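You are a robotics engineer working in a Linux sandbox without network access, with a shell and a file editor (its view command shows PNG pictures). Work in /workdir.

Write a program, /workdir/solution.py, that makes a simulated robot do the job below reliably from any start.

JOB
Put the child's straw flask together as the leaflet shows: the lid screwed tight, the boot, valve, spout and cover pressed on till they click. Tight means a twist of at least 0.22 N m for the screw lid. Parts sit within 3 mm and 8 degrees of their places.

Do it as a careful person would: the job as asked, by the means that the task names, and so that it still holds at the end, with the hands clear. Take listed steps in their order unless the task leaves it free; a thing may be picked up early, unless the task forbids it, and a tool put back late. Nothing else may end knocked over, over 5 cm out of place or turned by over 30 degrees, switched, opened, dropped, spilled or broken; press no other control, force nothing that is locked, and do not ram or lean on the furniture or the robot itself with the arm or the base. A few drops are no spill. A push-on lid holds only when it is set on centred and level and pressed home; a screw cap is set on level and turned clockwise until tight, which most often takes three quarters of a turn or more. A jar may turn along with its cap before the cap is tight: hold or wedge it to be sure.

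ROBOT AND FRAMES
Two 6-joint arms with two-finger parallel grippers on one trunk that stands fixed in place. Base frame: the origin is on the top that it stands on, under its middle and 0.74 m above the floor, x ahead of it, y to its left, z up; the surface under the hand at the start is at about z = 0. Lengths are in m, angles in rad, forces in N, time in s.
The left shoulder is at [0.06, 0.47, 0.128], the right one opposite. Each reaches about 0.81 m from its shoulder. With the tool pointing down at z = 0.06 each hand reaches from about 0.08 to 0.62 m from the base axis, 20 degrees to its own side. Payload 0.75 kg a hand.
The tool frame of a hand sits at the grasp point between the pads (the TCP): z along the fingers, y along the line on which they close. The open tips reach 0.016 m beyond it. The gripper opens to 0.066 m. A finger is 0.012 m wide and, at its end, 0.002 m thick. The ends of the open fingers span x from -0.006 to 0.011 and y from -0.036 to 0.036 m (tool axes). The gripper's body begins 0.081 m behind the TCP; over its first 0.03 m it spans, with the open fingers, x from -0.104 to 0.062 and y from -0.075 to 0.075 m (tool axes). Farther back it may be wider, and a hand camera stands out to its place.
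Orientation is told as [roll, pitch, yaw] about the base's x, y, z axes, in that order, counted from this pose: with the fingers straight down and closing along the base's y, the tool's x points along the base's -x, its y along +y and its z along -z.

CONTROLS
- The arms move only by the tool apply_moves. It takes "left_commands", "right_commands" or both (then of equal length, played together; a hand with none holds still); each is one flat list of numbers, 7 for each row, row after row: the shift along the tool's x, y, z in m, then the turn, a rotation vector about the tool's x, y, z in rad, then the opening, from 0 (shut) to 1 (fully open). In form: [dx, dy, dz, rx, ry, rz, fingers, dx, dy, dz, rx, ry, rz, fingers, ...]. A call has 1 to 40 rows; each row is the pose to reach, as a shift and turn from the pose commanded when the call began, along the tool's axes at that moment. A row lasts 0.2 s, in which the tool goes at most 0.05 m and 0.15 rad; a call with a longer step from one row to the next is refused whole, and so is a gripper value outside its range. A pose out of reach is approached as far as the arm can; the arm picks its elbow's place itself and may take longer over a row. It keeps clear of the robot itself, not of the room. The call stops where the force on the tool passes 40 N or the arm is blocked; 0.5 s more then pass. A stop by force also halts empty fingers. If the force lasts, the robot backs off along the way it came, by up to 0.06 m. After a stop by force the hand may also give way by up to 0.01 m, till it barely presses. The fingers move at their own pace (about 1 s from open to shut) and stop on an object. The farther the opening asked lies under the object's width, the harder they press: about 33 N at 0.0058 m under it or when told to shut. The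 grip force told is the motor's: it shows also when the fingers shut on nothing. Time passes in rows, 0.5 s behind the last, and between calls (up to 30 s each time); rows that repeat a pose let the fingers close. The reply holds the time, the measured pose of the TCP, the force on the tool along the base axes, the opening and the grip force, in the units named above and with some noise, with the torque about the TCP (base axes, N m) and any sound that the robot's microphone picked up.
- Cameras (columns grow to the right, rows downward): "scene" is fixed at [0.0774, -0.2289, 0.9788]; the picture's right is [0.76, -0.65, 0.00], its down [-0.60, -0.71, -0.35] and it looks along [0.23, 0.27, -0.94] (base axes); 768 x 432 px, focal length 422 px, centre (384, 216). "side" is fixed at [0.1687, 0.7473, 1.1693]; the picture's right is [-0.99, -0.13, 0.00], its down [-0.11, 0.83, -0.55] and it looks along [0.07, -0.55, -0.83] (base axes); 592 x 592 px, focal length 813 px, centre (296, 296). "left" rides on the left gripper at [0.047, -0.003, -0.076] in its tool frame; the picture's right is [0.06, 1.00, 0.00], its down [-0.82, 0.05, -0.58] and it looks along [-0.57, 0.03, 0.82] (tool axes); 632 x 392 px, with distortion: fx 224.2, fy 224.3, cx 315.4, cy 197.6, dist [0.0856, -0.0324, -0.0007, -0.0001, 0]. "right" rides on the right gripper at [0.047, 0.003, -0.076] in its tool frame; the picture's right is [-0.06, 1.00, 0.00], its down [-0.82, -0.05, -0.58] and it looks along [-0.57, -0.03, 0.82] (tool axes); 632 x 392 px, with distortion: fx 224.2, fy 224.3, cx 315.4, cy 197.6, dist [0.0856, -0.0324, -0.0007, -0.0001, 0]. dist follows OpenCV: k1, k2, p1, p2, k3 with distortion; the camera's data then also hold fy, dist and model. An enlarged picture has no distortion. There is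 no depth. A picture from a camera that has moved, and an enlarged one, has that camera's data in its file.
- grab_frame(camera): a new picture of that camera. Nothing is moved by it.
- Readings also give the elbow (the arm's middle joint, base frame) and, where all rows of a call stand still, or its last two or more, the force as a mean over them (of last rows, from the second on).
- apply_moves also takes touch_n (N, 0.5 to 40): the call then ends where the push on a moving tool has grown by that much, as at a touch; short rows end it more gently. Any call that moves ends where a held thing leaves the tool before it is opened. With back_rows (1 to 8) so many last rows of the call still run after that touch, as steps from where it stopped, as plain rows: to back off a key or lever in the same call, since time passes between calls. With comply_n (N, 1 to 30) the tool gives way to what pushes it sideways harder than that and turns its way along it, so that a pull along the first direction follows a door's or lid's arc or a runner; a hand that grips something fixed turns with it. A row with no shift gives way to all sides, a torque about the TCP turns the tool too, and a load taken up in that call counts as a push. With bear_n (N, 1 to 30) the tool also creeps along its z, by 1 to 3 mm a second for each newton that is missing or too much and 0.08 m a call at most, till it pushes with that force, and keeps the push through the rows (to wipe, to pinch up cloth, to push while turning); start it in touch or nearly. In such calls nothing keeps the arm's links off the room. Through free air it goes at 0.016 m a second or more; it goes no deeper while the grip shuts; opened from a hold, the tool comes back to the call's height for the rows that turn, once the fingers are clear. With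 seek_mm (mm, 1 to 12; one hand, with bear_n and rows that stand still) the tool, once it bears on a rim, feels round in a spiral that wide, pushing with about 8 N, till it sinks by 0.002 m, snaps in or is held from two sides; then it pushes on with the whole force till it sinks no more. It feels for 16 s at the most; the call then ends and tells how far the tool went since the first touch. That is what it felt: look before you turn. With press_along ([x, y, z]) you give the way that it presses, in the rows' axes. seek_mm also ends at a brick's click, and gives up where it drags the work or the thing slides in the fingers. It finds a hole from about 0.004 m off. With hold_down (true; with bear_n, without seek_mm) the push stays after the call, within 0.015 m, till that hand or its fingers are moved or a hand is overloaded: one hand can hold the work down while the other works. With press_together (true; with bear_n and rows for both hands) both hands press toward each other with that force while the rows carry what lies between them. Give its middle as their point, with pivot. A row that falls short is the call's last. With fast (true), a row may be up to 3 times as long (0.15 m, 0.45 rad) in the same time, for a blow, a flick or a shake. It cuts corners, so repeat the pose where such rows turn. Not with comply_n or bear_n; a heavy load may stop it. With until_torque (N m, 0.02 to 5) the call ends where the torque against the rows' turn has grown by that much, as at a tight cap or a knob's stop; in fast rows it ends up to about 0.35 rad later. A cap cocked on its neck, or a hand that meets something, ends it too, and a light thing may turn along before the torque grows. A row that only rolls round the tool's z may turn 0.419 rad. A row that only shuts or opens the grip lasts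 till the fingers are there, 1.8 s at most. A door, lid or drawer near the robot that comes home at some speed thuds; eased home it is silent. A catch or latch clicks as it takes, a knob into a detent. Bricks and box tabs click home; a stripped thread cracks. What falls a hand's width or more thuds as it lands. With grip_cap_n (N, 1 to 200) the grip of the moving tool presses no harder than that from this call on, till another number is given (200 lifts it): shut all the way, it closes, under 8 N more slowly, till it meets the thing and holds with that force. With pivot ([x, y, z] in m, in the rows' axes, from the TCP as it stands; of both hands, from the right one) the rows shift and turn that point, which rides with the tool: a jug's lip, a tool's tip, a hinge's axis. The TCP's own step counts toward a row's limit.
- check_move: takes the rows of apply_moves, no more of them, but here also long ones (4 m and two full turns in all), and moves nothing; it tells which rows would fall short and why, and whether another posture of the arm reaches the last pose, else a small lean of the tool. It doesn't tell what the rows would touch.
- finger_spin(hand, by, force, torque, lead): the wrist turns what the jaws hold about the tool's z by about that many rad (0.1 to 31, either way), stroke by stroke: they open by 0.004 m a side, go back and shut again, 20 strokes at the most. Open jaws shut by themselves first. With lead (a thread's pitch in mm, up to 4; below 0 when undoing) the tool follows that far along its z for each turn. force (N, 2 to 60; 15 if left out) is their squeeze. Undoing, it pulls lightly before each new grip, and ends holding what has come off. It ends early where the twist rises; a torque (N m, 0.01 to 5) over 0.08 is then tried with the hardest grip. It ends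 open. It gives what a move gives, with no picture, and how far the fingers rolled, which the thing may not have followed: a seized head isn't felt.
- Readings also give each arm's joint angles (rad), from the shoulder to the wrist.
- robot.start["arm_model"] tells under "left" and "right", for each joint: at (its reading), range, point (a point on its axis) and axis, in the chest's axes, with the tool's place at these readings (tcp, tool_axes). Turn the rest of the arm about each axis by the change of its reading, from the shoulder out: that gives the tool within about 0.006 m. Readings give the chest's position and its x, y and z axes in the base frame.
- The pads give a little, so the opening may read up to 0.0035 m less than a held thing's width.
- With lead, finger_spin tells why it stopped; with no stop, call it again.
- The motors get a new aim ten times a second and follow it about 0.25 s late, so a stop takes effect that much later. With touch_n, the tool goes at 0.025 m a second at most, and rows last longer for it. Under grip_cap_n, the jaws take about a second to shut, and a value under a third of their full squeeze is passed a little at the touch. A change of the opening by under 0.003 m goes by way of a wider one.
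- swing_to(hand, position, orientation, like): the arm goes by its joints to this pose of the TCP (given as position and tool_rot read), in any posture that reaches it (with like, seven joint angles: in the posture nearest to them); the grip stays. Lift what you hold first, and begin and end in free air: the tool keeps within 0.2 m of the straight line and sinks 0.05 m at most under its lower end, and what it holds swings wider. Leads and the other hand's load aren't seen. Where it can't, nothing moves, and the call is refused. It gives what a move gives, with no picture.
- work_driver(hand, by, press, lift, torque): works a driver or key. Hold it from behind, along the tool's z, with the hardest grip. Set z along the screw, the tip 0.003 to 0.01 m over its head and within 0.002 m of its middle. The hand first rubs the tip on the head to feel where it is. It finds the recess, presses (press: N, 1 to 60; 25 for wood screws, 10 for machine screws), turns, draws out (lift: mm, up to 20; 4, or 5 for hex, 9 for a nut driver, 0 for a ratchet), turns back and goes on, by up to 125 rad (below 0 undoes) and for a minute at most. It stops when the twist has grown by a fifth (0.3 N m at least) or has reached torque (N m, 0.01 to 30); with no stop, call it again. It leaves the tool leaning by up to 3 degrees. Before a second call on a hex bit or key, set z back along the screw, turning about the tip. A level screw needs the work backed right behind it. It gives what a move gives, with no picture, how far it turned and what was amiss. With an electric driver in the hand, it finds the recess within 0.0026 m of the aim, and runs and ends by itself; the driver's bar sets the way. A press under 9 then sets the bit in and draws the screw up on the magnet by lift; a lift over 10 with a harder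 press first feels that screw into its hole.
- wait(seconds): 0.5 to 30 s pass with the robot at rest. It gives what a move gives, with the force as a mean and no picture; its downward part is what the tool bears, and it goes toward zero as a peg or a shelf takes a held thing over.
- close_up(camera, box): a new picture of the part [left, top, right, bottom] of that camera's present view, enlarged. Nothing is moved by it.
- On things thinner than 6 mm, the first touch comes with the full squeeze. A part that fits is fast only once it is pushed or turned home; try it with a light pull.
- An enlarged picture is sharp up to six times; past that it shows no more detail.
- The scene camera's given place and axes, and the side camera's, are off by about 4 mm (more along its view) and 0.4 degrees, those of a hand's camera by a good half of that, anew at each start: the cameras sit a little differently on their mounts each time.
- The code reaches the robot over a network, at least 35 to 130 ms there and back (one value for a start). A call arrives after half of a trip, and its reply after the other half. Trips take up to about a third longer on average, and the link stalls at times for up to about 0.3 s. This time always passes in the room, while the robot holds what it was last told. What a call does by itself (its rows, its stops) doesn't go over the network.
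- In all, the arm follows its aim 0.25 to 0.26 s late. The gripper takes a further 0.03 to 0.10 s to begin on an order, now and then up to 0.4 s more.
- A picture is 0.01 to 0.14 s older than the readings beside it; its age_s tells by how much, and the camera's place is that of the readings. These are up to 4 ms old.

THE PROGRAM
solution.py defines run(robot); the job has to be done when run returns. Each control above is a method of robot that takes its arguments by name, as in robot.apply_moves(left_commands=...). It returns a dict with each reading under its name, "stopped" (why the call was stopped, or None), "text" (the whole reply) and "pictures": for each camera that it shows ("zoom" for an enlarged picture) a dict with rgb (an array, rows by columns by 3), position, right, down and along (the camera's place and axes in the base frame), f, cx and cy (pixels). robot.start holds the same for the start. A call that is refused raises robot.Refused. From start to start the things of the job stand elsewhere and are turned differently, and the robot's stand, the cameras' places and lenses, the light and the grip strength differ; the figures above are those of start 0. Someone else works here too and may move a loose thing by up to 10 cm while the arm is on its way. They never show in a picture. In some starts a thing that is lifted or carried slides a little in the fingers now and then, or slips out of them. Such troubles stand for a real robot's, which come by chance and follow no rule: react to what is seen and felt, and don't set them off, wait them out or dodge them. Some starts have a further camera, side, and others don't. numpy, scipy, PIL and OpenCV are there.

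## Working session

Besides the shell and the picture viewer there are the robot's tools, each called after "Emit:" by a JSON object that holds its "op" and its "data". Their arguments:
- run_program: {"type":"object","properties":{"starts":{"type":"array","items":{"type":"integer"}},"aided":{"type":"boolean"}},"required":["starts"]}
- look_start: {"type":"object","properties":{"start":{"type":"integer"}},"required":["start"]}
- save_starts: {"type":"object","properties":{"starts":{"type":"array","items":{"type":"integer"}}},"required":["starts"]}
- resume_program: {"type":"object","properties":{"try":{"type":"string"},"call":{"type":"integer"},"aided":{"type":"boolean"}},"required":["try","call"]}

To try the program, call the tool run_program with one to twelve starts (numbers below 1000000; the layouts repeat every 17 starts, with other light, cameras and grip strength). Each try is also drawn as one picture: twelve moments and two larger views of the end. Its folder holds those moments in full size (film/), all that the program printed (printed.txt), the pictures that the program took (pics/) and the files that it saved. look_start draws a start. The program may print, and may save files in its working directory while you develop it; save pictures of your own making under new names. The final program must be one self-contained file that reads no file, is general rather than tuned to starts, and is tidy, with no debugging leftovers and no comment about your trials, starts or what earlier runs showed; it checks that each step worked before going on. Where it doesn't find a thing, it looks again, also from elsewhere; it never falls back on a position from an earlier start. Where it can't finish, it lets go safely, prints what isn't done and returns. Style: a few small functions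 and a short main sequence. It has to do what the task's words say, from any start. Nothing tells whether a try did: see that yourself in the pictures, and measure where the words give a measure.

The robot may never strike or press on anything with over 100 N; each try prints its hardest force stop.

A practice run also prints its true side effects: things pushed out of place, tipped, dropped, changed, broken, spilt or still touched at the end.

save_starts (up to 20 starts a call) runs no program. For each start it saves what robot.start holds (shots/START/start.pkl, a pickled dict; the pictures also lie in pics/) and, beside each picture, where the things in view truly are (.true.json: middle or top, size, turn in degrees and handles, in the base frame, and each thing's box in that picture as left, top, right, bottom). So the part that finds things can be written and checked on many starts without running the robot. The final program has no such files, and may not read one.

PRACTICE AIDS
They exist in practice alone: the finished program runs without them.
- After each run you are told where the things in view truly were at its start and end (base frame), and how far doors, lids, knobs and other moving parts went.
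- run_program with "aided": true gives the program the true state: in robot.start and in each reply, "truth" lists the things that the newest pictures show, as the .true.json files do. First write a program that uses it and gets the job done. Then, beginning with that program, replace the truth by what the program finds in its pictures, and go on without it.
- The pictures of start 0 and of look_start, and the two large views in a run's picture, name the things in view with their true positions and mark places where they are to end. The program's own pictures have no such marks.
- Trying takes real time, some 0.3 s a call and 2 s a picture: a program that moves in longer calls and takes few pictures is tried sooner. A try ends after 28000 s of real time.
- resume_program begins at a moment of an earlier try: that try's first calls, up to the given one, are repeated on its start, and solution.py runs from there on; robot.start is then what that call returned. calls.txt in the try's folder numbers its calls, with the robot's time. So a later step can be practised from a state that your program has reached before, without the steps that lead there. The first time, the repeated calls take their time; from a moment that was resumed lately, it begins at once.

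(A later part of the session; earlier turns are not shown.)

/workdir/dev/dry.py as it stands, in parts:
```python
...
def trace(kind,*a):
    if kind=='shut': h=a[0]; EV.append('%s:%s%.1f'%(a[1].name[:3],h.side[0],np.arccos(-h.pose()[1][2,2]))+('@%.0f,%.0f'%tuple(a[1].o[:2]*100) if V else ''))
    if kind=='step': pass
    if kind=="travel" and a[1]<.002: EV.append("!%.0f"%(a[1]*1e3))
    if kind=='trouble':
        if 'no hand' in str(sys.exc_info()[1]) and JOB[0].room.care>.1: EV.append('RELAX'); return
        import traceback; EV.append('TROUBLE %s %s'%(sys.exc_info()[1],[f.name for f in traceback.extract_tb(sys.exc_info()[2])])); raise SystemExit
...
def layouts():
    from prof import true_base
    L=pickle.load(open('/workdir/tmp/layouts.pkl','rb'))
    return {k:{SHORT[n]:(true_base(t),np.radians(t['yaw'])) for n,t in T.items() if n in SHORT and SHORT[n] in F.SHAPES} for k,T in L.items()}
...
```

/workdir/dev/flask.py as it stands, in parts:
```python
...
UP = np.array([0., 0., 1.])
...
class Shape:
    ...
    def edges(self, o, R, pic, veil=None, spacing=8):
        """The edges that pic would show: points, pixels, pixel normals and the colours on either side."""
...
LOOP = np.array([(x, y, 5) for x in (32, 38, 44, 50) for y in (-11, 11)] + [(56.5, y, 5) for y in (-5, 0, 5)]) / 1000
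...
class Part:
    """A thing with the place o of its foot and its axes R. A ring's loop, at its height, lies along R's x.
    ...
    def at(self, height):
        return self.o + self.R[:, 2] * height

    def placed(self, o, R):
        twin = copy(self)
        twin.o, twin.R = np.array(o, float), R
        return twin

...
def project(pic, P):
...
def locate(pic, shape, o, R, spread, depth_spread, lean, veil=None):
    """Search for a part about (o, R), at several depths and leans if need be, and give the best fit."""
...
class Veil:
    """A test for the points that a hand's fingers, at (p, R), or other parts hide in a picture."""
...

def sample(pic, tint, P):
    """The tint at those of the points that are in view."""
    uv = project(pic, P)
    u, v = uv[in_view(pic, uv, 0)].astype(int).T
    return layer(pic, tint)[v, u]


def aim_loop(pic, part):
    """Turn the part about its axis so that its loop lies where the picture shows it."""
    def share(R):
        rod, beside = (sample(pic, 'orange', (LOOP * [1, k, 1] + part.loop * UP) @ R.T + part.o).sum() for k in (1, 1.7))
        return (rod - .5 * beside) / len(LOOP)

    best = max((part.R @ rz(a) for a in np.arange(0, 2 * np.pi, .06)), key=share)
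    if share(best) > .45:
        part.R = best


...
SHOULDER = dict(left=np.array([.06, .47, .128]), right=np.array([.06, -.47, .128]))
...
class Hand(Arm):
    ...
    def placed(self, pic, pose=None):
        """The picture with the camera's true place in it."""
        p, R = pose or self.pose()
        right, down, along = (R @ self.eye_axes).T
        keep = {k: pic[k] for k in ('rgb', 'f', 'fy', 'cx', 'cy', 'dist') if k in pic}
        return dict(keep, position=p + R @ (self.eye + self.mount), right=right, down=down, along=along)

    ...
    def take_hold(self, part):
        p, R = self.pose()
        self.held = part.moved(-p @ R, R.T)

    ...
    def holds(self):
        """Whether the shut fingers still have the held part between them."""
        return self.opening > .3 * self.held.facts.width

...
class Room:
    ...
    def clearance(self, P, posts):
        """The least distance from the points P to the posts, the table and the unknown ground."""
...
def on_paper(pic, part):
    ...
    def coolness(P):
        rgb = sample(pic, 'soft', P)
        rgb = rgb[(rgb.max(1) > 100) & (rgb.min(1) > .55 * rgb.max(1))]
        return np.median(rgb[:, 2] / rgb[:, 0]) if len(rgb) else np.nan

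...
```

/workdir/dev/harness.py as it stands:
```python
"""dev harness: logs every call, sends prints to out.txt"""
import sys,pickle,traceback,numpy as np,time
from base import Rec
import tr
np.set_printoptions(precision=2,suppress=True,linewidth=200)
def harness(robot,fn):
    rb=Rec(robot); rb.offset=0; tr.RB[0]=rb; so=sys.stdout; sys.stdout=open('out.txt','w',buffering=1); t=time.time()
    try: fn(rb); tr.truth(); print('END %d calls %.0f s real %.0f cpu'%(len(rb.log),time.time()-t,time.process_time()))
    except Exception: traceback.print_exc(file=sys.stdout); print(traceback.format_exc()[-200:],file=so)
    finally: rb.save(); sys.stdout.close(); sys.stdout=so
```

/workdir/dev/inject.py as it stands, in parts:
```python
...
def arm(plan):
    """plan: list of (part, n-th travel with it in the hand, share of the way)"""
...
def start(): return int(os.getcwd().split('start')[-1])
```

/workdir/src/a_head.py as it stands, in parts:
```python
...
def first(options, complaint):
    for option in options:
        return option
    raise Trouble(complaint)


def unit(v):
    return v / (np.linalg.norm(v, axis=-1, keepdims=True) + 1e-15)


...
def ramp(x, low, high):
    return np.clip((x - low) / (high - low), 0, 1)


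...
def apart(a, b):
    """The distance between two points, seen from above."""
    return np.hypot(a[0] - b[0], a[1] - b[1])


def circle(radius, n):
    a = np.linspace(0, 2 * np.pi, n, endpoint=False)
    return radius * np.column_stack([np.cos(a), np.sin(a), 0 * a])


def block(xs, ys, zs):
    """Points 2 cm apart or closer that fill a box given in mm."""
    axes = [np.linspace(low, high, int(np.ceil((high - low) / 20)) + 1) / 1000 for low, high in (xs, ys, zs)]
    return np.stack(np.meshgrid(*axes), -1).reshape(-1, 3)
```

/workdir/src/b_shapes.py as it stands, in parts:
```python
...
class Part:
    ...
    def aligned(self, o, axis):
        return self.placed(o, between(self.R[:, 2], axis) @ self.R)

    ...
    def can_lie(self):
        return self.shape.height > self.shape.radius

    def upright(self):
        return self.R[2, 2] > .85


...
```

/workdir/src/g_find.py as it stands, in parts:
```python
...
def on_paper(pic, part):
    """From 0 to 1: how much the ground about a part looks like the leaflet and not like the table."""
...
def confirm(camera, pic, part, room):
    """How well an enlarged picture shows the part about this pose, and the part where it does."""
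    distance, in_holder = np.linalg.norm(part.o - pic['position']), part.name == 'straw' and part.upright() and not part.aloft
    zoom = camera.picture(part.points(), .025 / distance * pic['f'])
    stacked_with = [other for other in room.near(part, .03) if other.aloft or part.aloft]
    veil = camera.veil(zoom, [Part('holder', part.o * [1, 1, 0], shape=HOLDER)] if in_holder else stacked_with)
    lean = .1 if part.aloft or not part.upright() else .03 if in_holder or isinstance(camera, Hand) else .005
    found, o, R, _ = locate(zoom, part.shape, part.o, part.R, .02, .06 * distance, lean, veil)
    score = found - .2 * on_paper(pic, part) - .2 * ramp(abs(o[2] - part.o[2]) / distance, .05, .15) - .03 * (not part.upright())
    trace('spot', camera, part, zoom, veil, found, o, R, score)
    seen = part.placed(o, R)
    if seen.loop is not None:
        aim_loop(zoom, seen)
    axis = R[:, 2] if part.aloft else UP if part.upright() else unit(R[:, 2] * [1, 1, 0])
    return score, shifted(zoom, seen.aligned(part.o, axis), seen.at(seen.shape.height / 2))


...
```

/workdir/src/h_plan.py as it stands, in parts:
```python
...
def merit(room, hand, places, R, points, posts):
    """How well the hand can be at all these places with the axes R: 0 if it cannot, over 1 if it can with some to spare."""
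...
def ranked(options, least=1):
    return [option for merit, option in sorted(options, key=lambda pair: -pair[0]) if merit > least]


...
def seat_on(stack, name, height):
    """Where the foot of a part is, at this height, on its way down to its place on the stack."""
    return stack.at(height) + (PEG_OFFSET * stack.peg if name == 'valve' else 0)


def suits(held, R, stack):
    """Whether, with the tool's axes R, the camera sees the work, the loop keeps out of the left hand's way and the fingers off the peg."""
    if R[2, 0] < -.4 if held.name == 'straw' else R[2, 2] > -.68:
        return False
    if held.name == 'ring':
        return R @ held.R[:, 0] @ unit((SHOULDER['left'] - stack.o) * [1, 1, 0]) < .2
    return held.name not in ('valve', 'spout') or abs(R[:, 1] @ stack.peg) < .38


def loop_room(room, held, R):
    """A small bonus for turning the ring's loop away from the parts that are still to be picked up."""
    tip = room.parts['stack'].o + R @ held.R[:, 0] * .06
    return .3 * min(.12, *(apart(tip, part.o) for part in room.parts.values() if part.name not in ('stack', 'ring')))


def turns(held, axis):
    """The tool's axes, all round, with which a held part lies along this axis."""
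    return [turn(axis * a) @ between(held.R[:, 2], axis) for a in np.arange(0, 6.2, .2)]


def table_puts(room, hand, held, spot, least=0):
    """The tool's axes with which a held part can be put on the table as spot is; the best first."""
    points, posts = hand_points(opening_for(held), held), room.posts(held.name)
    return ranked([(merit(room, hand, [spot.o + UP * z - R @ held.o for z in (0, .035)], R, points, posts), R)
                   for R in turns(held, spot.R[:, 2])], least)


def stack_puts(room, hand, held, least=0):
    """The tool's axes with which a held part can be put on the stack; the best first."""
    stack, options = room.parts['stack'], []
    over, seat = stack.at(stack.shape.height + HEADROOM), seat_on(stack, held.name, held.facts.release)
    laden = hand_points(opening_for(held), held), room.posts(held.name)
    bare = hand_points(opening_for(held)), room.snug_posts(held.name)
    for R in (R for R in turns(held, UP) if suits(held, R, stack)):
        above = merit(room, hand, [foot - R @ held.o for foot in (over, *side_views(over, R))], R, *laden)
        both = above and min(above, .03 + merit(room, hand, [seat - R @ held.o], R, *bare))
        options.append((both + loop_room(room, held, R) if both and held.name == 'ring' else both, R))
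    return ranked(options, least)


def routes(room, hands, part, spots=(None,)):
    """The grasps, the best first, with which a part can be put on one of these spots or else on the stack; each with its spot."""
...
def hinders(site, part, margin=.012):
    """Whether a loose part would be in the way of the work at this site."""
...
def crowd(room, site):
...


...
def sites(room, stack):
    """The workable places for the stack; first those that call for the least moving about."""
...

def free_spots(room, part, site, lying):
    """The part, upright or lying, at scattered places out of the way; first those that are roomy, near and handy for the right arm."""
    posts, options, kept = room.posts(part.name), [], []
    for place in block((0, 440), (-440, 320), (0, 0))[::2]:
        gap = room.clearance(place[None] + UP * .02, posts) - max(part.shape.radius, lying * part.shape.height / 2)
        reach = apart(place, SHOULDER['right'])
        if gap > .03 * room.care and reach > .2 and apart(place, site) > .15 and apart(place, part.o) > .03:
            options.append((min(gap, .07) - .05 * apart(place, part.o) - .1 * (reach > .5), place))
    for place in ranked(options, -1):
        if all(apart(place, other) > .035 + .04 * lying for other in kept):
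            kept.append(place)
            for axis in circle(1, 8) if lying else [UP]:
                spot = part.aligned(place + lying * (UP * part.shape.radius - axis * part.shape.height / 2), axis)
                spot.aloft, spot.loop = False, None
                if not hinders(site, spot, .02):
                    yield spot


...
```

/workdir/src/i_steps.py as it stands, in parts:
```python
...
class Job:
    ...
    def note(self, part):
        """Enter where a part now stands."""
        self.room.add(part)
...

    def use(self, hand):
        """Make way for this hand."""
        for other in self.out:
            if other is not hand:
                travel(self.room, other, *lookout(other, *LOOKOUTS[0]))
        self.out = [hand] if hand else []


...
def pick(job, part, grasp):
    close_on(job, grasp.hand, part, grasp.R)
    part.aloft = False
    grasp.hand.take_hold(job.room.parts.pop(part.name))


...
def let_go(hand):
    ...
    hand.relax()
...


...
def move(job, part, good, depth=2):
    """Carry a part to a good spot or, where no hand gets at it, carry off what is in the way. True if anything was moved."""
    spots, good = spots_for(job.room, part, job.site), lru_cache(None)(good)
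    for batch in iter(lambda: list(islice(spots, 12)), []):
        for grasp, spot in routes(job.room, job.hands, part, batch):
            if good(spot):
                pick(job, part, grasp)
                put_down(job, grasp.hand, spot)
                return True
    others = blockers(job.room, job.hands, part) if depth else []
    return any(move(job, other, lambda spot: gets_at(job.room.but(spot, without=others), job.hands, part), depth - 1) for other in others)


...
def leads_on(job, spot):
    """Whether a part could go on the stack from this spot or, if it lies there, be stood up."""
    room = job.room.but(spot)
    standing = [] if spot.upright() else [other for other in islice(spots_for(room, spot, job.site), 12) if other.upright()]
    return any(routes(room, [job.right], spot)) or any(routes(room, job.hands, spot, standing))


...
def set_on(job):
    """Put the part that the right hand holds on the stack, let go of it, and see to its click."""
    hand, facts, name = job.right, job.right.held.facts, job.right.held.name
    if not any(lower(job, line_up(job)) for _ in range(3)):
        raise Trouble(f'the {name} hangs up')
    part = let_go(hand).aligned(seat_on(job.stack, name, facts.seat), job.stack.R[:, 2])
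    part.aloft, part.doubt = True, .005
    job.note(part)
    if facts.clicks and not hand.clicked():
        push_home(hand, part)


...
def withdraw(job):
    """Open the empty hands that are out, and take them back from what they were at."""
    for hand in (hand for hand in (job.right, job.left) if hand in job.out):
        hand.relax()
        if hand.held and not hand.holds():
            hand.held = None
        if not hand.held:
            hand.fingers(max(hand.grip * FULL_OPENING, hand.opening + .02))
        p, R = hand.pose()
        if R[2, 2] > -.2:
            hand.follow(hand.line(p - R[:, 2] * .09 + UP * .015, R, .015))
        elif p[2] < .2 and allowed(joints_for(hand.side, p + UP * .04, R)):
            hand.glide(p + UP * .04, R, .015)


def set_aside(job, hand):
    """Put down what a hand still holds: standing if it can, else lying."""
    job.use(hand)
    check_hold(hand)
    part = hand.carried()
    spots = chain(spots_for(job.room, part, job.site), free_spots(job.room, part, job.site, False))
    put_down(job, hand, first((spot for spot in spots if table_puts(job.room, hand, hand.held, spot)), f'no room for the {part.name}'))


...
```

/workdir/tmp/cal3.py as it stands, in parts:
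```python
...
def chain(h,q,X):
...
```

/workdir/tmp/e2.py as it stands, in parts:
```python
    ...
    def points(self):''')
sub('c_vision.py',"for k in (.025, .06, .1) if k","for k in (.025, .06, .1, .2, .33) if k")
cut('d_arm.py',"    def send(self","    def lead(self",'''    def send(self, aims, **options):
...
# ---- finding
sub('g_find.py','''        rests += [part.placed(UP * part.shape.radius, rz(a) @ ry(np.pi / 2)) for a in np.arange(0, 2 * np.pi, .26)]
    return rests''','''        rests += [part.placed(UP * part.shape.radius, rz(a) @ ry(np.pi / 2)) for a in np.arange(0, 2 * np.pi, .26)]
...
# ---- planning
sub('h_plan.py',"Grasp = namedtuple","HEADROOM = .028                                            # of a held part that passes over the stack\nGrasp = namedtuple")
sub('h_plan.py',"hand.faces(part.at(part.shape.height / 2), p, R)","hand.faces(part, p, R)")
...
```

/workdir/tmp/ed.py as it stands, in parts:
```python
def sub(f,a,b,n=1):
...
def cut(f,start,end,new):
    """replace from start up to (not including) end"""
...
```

```bash
cd /workdir && export OMP_NUM_THREADS=1 OPENBLAS_NUM_THREADS=1; pkill -f dry2.py; python3 - <<'E'
import sys; sys.path.insert(0,'/workdir/tmp')
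from ed import *
cut('h_plan.py','def free_spots(',None,'''def free_spots(room, part, site, lying=False, far=False):
    """The part at scattered places out of the way, in the right arm's easy reach unless far; the roomiest and nearest first."""
    posts, options, kept = room.posts(part.name), [], []
    for place in block((0, 440), (-440, 320), (0, 0))[::2]:
        gap = room.clearance(place[None] + UP * .02, posts) - max(part.shape.radius, lying * part.shape.height / 2)
        reach = apart(place, SHOULDER['right'])
        if gap > .03 * room.care and (reach > .5 if far else .2 < reach < .5) and apart(place, site) > .15 and apart(place, part.o) > .03:
            options.append((min(gap, .07) - .05 * apart(place, part.o), place))
    for place in ranked(options, -1):
        if len(kept) < 16 and all(apart(place, other) > .02 + .04 * (lying or far) for other in kept):
            kept.append(place)
            for axis in circle(1, 8) if lying else [UP]:
                spot = part.aligned(place + lying * (UP * part.shape.radius - axis * part.shape.height / 2), axis)
                spot.aloft, spot.loop = False, None
                if not hinders(site, spot, .02):
                    yield spot


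def spots_for(room, part, site):
    """Lists of spots for a part, the most wanted first: clear sites for the stack, then near before far, upright before lying."""
    if part.name == 'stack':
        clear = (other for other in sites(room, part) if not crowd(room, other) and apart(other, part.o) > .02)
        yield from ([part.aligned(other, UP)] for other in islice(clear, 12))
    for far in (False, True):
        if part.name != 'straw':
            yield list(free_spots(room, part, site, False, far))
        if part.can_lie() and not part.upright():
            yield list(free_spots(room, part, site, True, far))
''')
sub('i_steps.py','''    spots, good = spots_for(job.room, part, job.site), lru_cache(None)(good)
    for batch in iter(lambda: list(islice(spots, 12)), []):
        for grasp, spot in routes(job.room, job.hands, part, batch):
''','''    good = lru_cache(None)(good)
    for spots in spots_for(job.room, part, job.site):
        for grasp, spot in routes(job.room, job.hands, part, spots):
''')
sub('i_steps.py','''    standing = [] if spot.upright() else [other for other in islice(spots_for(room, spot, job.site), 12) if other.upright()]
    return any(routes(room, [job.right], spot)) or any(routes(room, job.hands, spot, standing))
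''','''    if spot.upright() or spot.name == 'straw':
        return any(routes(room, [job.right], spot))
    return any(routes(room, job.hands, spot, list(free_spots(room, spot, job.site))))
''')
sub('i_steps.py',"chain(spots_for(job.room, part, job.site), free_spots(job.room, part, job.site, False))","chain(*spots_for(job.room, part, job.site), free_spots(job.room, part, job.site))")
E
python3 dev/build.py; (python3 dev/dry2.py lie 0 40 > tmp/o2 2>&1 &) ; V=1 python3 dev/dry.py | sed 's/sta:r0.0[^ ]* swing swing/../; s/rows//' | cut -c1-300
```

```text
0 [ 195. -146.] 13s 1944  fla:r0.0@21,3 rin:l0.3@16,34 rin:r0.0@16,-0 sea:l0.0@42,18 sea:r0.0@16,-0 lid:l0.0@29,20 lid:r0.0@16,0 .. str:r0.0@46,-26 val:l0.3@50,15 val:r0.0@36,-8 spo:r0.3@24,9 cov:r0.0@32,2
1 [ 178. -160.] 12s 1934  sta:r0.2@21,8 fla:l0.0@24,39 fla:r0.0@16,-0 rin:l0.0@9,23 rin:r0.0@16,-0 sea:l0.0@37,24 sea:r0.0@16,-0 lid:r0.0@27,-8 .. str:r0.0@35,-32 val:r0.3@43,-36 spo:r0.0@34,-3 cov:r0.0@20,-28
2 [ 178. -140.] 17s 1978  spo:r0.0@23,-1 sta:r0.2@21,8 fla:l0.3@10,29 fla:r0.0@14,2 rin:l0.0@24,35 rin:r0.0@14,2 sea:r0.5@13,16 lid:r0.0@24,-26 .. str:r0.0@25,-36 val:r0.0@19,-3 spo:r0.0@2,-14 cov:r0.1@8,-28
3 [ 265. -178.] 10s 1725  fla:r0.0@30,-1 rin:l0.1@31,22 rin:r0.0@12,-12 sea:l0.3@42,19 sea:r0.0@12,-12 lid:r0.0@15,0 .. str:r0.0@39,-32 val:r0.0@21,4 spo:r0.0@31,-30 cov:r0.0@33,-45
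4 [ 178. -160.] 10s 1604  sta:r0.0@22,-16 fla:r0.3@23,8 rin:l0.0@22,30 rin:r0.0@16,-0 sea:r0.0@25,-7 lid:r0.0@4,-20 .. str:r0.0@23,-42 val:r0.3@32,-16 spo:r0.3@30,4 cov:r0.0@26,-27
5 [ 238. -160.] 13s 1622  lid:r0.0@21,-9 cov:r0.0@18,1 sta:r0.4@7,-32 fla:r0.0@18,-22 rin:r0.6@9,20 sea:r0.5@22,14 lid:r0.0@6,-14 .. str:r0.0@28,-37 val:r0.3@31,-6 spo:r0.0@24,-28 cov:r0.0@-0,-24
6 [ 178. -120.] 13s 1716  sta:r0.2@30,4 fla:l0.5@23,31 fla:r0.0@2,-14 rin:r0.0@14,2 sea:r0.3@14,13 lid:r0.0@26,-31 .. str:r0.0@21,-41 val:r0.0@31,-39 spo:r0.0@29,-12 cov:r0.0@26,-22
7 [178. -80.] 31s 1889  sta:r0.0@42,-17 fla:r0.5@22,10 rin:l0.5@26,31 rin:r0.0@4,-16 sea:l0.4@37,14 sea:r0.0@6,-18 lid:r0.0@27,-17 .. str:r0.0@37,-30 val:r0.0@35,-8 spo:r0.0@32,1 cov:r0.0@18,-23
8 [198. -80.] 19s 1796  sta:l0.0@16,11 fla:r0.0@36,-13 rin:l0.5@20,24 rin:r0.0@2,-18 sea:r0.0@24,5 lid:r0.0@27,-18 .. str:r0.0@26,-45 val:r0.0@30,4 spo:r0.0@32,-28 cov:r0.0@14,-19
9 [ 218. -160.] 11s 1648  cov:r0.0@18,-6 sta:r0.0@34,-10 fla:r0.3@24,6 rin:l0.0@37,15 rin:r0.0@20,-0 sea:r0.5@18,17 lid:r0.0@25,-37 .. str:r0.0@40,-40 val:r0.5@42,5 spo:r0.0@31,-21 cov:r0.0@6,-14
10 [ 298. -160.] 25s 1860  sta:r0.0@33,-13 fla:r0.6@37,10 !2 rin:l0.5@20,22 rin:r0.0@4,-16 sea:l0.4@42,24 sea:r0.0@4,-16 lid:r0.5@27,14 .. str:r0.0@28,-34 val:r0.0@36,-2 spo:r0.3@20,11 cov:r0.0@14,-8
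11 [ 158. -200.] 17s 1636  sta:r0.3@24,10 fla:r0.0@13,1 rin:r0.0@26,-7 sea:l0.0@20,33 sea:r0.0@12,-4 lid:r0.0@35,-18 .. str:r0.0@28,-34 val:r0.3@43,-36 spo:r0.0@20,0 cov:r0.0@35,-2
12 [ 275. -233.] 9s 1440  cov:r0.0@24,-1 fla:r0.0@36,-7 rin:r0.2@33,5 sea:r0.3@23,12 lid:r0.4@14,-34 .. str:r0.0@39,-34 val:r0.0@29,-13 spo:r0.3@11,-2 cov:r0.0@10,-14
13 [ 238. -120.] 11s 1711  sta:r0.0@27,-9 fla:r0.6@6,11 !2 rin:l0.0@27,20 rin:r0.0@14,2 sea:r0.3@36,6 lid:r0.0@24,3 .. str:r0.0@27,-46 val:r0.0@10,-10 spo:r0.0@38,-21 cov:r0.0@22,-24
14 [ 198. -120.] 14s 1797  sta:r0.0@27,-6 fla:l0.0@20,27 fla:r0.0@14,2 rin:l0.3@57,16 rin:r0.0@14,2 sea:r0.3@43,3 lid:r0.0@38,-15 .. str:r0.0@28,-50 val:r0.3@41,-31 spo:r0.0@34,-33 cov:r0.0@27,-22
15 [ 198. -140.] 16s 1835  sta:r0.0@10,-18 fla:l0.4@36,12 fla:r0.0@4,-16 rin:l0.5@46,32 rin:r0.0@4,-16 sea:r0.0@17,3 lid:r0.0@31,-18 .. str:r0.0@46,-26 val:r0.6@22,17 spo:r0.0@56,-23 cov:r0.2@36,1
16 [ 178. -180.] 25s 1886  cov:r0.0@18,1 sta:r0.0@15,-21 fla:r0.0@15,-9 rin:r0.5@14,17 sea:l0.0@24,37 sea:r0.0@16,0 lid:l0.0@17,26 lid:r0.0@16,-0 .. str:r0.3@11,-32 val:r0.3@25,5 spo:r0.3@-7,-10 cov:r0.0@2,-18
```

```bash
cd /workdir && export OMP_NUM_THREADS=1 OPENBLAS_NUM_THREADS=1; python3 - <<'E'
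import sys; sys.path.insert(0,'/workdir/tmp')
from ed import *
sub('c_vision.py','''def aim_loop(''','''def tinted(pic, part, veil):
    """How much of a part's own colours the picture shows along the inside of its outline."""
    e = part.shape.edges(part.o, part.R, pic, veil)
    shares = [sample(pic, tint, (e['uv'] + e['N'] * out)[e['border'] & (e[side] == tint)])
              for side, out in (('plus', 3), ('minus', -3)) for tint in set(e[side]) - {'', 'steel'}]
    return np.concatenate([[0], *shares]).mean()


def aim_loop(''')
sub('c_vision.py','''def sample(pic, tint, P):
    """The tint at those of the points that are in view."""
    uv = project(pic, P)
''','''def sample(pic, tint, uv):
    """The tint at those of the pixels that are in view."""
''')
sub('c_vision.py',"sample(pic, 'orange', (LOOP * [1, k, 1] + part.loop * UP) @ R.T + part.o)","sample(pic, 'orange', project(pic, (LOOP * [1, k, 1] + part.loop * UP) @ R.T + part.o))")
sub('g_find.py',"sample(pic, 'soft', P)","sample(pic, 'soft', project(pic, P))")
E
python3 dev/build.py; cat > tmp/t10.py <<'E'
import sys,json,glob,re,numpy as np,collections; sys.path.insert(0,'/workdir/dev')
import flask as F
from PIL import Image
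F.trace=lambda *a:0
def load(f):
    d=json.load(open(f+'.json')); d={k:(np.array(v) if isinstance(v,list) else v) for k,v in d.items()}; d['rgb']=np.array(Image.open(f+'.png').convert('RGB')); return d
S=collections.defaultdict(list)
for d in sorted(glob.glob('runs/02[89]_*')):
    fs=sorted(glob.glob(d+'/pics/*_zoom.json')); t=open(d+'/out.txt').read().split('STEP mount')[0]
    for f,m in zip(fs,re.finditer(r'spot#\d+ c\d+ (\w+) (\w+) ([\d.]+)/([-\d.]+) at (\S+) dz (\S+)',t)):
        pic=load(f[:-5]); n=m[2]; part=F.Part('boot' if n=='stack' else n,[*np.array(eval(m[5]))/1e3,.005*(n=='straw')])
        veil=F.Veil(pic,[F.Part('holder',part.o*[1,1,0],shape=F.HOLDER)]*(n=='straw'))
        found,o,R,_=F.locate(pic,part.shape,part.o,part.R,.02,.06,.03 if n=='straw' else .005,veil)
        S[n,float(m[4])>.72].append('%.2f'%F.tinted(pic,part.placed(o,R),veil))
        if n=='flask':
            r=F.Part('ring',o+[0,0,.09]); veil=F.Veil(pic,[part.placed(o,R)]); found,o,R,_=F.locate(pic,r.shape,r.o,r.R,.02,.06,.1,veil)
            S['ring on flask',0].append('%.2f/%.2f'%(found,F.tinted(pic,r.placed(o,R),veil)))
for k in sorted(S): print(k,' '.join(sorted(S[k])))
E
python3 tmp/t10.py; grep -c ^ok tmp/o2;  grep -h "FAIL\|RELAX\|Error" tmp/o2 | sed 's/sta:r0.0 swing swing/../' | cut -c1-300
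```

```text
('cover', True) 0.99 0.99 0.99 0.99 0.99 0.99 0.99 0.99 0.99 0.99 0.99 0.99 0.99 0.99 0.99 0.99 0.99 0.99 0.99 0.99 0.99 0.99
('flask', True) 0.47 0.47 0.48 0.56 0.56 0.56 0.58 0.58 0.60 0.60 0.64 0.64 0.64 0.65 0.65 0.65 0.66 0.68 0.71 0.78 0.78 0.78
('lid', False) 0.00 0.00 0.00 0.00 0.00 0.00 0.00 0.00 0.00 0.00 0.00 0.00 0.11 0.12 0.13 0.13
('lid', True) 0.57 0.78 0.84 0.85 0.85 0.85 0.85 0.86 0.88 0.89 0.89 0.92 0.93 0.93 0.94 0.94 0.94 0.95 0.95 0.96 0.96 0.96
('ring', False) 0.00 0.00 0.00 0.00 0.00 0.00 0.00 0.00 0.00 0.00 0.00 0.00 0.00 0.00 0.00 0.00 0.01 0.01 0.33 0.35 0.37 0.39 0.39 0.40 0.41 0.43 0.45 0.70 0.75 0.84 0.97 0.98 0.98 0.98 0.99 0.99 0.99 0.99 0.99 0.99 0.99 0.99
('ring', True) 0.99 0.99 0.99 0.99 0.99 0.99 0.99 0.99 0.99 0.99 0.99 0.99 0.99 0.99 0.99 0.99 0.99 0.99 0.99 0.99 0.99 0.99
('ring on flask', 0) 0.00/0.00 0.00/0.00 0.00/0.00 0.00/0.00 0.00/0.00 0.00/0.00 0.00/0.00 0.00/0.00 0.00/0.00 0.00/0.00 0.00/0.00 0.00/0.00 0.37/0.00 0.39/0.00 0.43/0.00 0.44/0.00 0.44/0.00 0.47/0.00 0.48/0.00 0.50/0.00 0.59/0.00 0.62/0.00
('seal', True) 0.65 0.67 0.70 0.71 0.75 0.82 0.82 0.83 0.83 0.87 0.87 0.88 0.88 0.88 0.89 0.89 0.90 0.91 0.92 0.94 0.94 0.94
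('spout', True) 0.76 0.89 0.89 0.94 0.94 0.94 0.95 0.96 0.96 0.96 0.96 0.97 0.97 0.97 0.97 0.97 0.97 0.97 0.97 0.97 0.97 0.97
('stack', True) 0.67 0.85 0.91 0.91 0.91 0.96 0.96 0.97 0.97 0.98 0.98 0.98 0.98 0.98 0.98 0.99 0.99 0.99 0.99 0.99 0.99 0.99
('straw', True) 0.50 0.95 0.96 0.97 0.97 0.97 0.97 0.98 0.98 0.98 0.98 0.98 0.98 0.98 0.98 0.98 0.98 0.98 0.98 0.98 0.98 0.98
('valve', False) 0.80 0.87 0.87 0.94 0.96 0.96
('valve', True) 0.96 0.96 0.96 0.96 0.96 0.96 0.96 0.96 0.96 0.96 0.96 0.96 0.96 0.96 0.96 0.96 0.96 0.96 0.96 0.96 0.96 0.96
16
ok 12 L12 spout(189,39) az0.7 gap 27 35s: sta:r0.0 fla:r0.0 rin:r0.2 sea:r0.3 sta:r0.0 sta:r0.0 sta:r0.3 sta:r0.0 sta:r0.0 sta:r0.0 sta:r0.0 sta:r0.3 sta:r0.0 RELAX sta:r0.0 sta:r0.0 lid:r0.4 .. str:r0.0 val:r0.0 cov:l0.0 spo:l0.6 spo:r0.0 cov:r0.0
```

```bash
cd /workdir && export OMP_NUM_THREADS=1 OPENBLAS_NUM_THREADS=1; python3 - <<'E'
import sys; sys.path.insert(0,'/workdir/tmp')
from ed import *
cut('h_plan.py','def suits(','def turns(','''def suits(held, R, stack):
    """Whether, with the tool's axes R, the camera sees the work and the fingers keep off the lid's peg."""
    steep = R[2, 0] > -.4 if held.name == 'straw' else R[2, 2] < -.68
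    return steep and (held.name not in ('valve', 'spout') or abs(R[:, 1] @ stack.peg) < .38)


def loop_factor(room, held, R, site):
    """0 if the ring's loop would be in the left hand's way at the site; the more over 1, the farther it is from other parts."""
    if held.loop is None:
        return 1
    way = R @ held.R[:, 0]
    gaps = [apart(site + way * .06, part.o) for part in room.parts.values() if part.name not in ('stack', 'ring')]
    return (way @ unit((SHOULDER['left'] - site) * [1, 1, 0]) < .2) * (1 + .2 * min([.12, *gaps]))


''')
sub('h_plan.py','''    return ranked([(merit(room, hand, [spot.o + UP * z - R @ held.o for z in (0, .035)], R, points, posts), R)
                   for R in turns(held, spot.R[:, 2])], least)''','''    return ranked([(merit(room, hand, [spot.o + UP * z - R @ held.o for z in (0, .035)], R, points, posts)
                    * (held.name == 'ring' or loop_factor(room, held, R, spot.o)), R) for R in turns(held, spot.R[:, 2])], least)''')
sub('h_plan.py','''        options.append((both + loop_room(room, held, R) if both and held.name == 'ring' else both, R))''','''        options.append((both * loop_factor(room, held, R, stack.o), R))''')
sub('g_find.py','''    score = found - .2 * on_paper(pic, part) - .2 * ramp(abs(o[2] - part.o[2]) / distance, .05, .15) - .03 * (not part.upright())
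    trace('spot', camera, part, zoom, veil, found, o, R, score)
    seen = part.placed(o, R)
''','''    seen = part.placed(o, R)
    score = (found - .2 * on_paper(pic, part) - .3 * ramp(tinted(zoom, seen, veil), .35, .1)
             - .2 * ramp(abs(o[2] - part.o[2]) / distance, .05, .15) - .03 * (not part.upright()))
    trace('spot', camera, part, zoom, veil, found, o, R, score)
''')
sub('i_steps.py','''    part.aloft = False
    grasp.hand.take_hold(''','''    part.aloft, grasp.hand.heard = False, ''
    grasp.hand.take_hold(''')
sub('i_steps.py','''        if hand.held and not hand.holds():
            hand.held = None
''','''        if hand.held and not hand.holds():
            lost, hand.held = hand.held, None
            if lost.name != 'stack':
                note_aloft(job, lost.placed(job.stack.at(lost.facts.seat), job.stack.R))     # the first place to look
''')
sub('i_steps.py','''    part = let_go(hand).aligned(seat_on(job.stack, name, facts.seat), job.stack.R[:, 2])
    part.aloft, part.doubt = True, .005
    job.note(part)
''','''    part = let_go(hand).aligned(seat_on(job.stack, name, facts.seat), job.stack.R[:, 2])
    job.note_aloft(part)
''')
sub('i_steps.py','note_aloft(job, lost','job.note_aloft(lost')
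sub('i_steps.py','''    def use(self, hand):''','''    def note_aloft(self, part):
        part.aloft, part.doubt = True, .005
        self.note(part)

    def use(self, hand):''')
E
python3 dev/build.py; grep -n "def withdraw" -A20 src/i_steps.py; sleep 240; grep -c ^ok tmp/o2;  grep -h "FAIL\|RELAX\|Error" tmp/o2 | sed 's/sta:r0.0 swing swing/../' | cut -c1-300
```

```text
473:def withdraw(job):
474-    """Open the empty hands that are out, and take them back from what they were at."""
475-    for hand in (hand for hand in (job.right, job.left) if hand in job.out):
476-        hand.relax()
477-        if hand.held and not hand.holds():
478-            lost, hand.held = hand.held, None
479-            if lost.name != 'stack':
480-                job.note_aloft(lost.placed(job.stack.at(lost.facts.seat), job.stack.R))     # the first place to look
481-        if not hand.held:
482-            hand.fingers(max(hand.grip * FULL_OPENING, hand.opening + .02))
483-        p, R = hand.pose()
484-        if R[2, 2] > -.2:
485-            hand.follow(hand.line(p - R[:, 2] * .09 + UP * .015, R, .015))
486-        elif p[2] < .2 and allowed(joints_for(hand.side, p + UP * .04, R)):
487-            hand.glide(p + UP * .04, R, .015)
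488-
489-
490-def set_aside(job, hand):
491-    """Put down what a hand still holds: standing if it can, else lying."""
492-    job.use(hand)
493-    check_hold(hand)
26
ok 12 L12 spout(189,39) az0.7 gap 27 35s: sta:r0.0 fla:r0.0 rin:r0.2 sea:r0.3 sta:r0.0 sta:r0.0 sta:r0.3 sta:r0.0 sta:r0.0 sta:r0.0 sta:r0.0 sta:r0.3 sta:r0.0 RELAX sta:r0.0 sta:r0.0 lid:r0.4 .. str:r0.0 val:r0.0 cov:l0.0 spo:l0.6 spo:r0.0 cov:r0.0
FAIL 20 L3 cover(214,-438) az2.2 gap 121 11s: fla:r0.0 rin:l0.1 rin:r0.0 sea:l0.3 sea:r0.0 lid:r0.0 .. str:r0.0 val:r0.0 spo:r0.0 RELAX RELAX RELAX TROUBLE no hand gets at the cover ['attempt', 'mount', 'fetch', 'make_way']
```

```bash
cd /workdir; cat > solution.py <<'E'
import sys,os; sys.path.insert(0,'/workdir/dev')
from harness import harness
import flask, inject
PLAN={120:[('flask',1,.5),('valve',1,.6)],121:[('ring',1,.5),('straw',1,.5)],122:[('flask',2,.5),('seal',3,.5),('spout',1,.5)],
123:[('stack',1,.5),('lid',1,.5),('cover',1,.5)],124:[('seal',1,.5),('valve',2,.5)],125:[('ring',3,.9),('straw',2,.5)],
126:[('lid',3,.95),('spout',2,.5)],127:[('flask',1,.4),('cover',2,.5)],128:[('seal',3,.95),('straw',1,.7),('valve',1,.4)],
129:[('ring',1,.3),('spout',1,.3),('cover',1,.3)],130:[('lid',2,.5),('valve',3,.95)],131:[('flask',3,.9),('straw',3,.9)]}
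def go(rb):
    inject.arm(PLAN[inject.start()]); flask.run(rb)
def run(robot): harness(robot,go)
E
```

```text
(no output)
```

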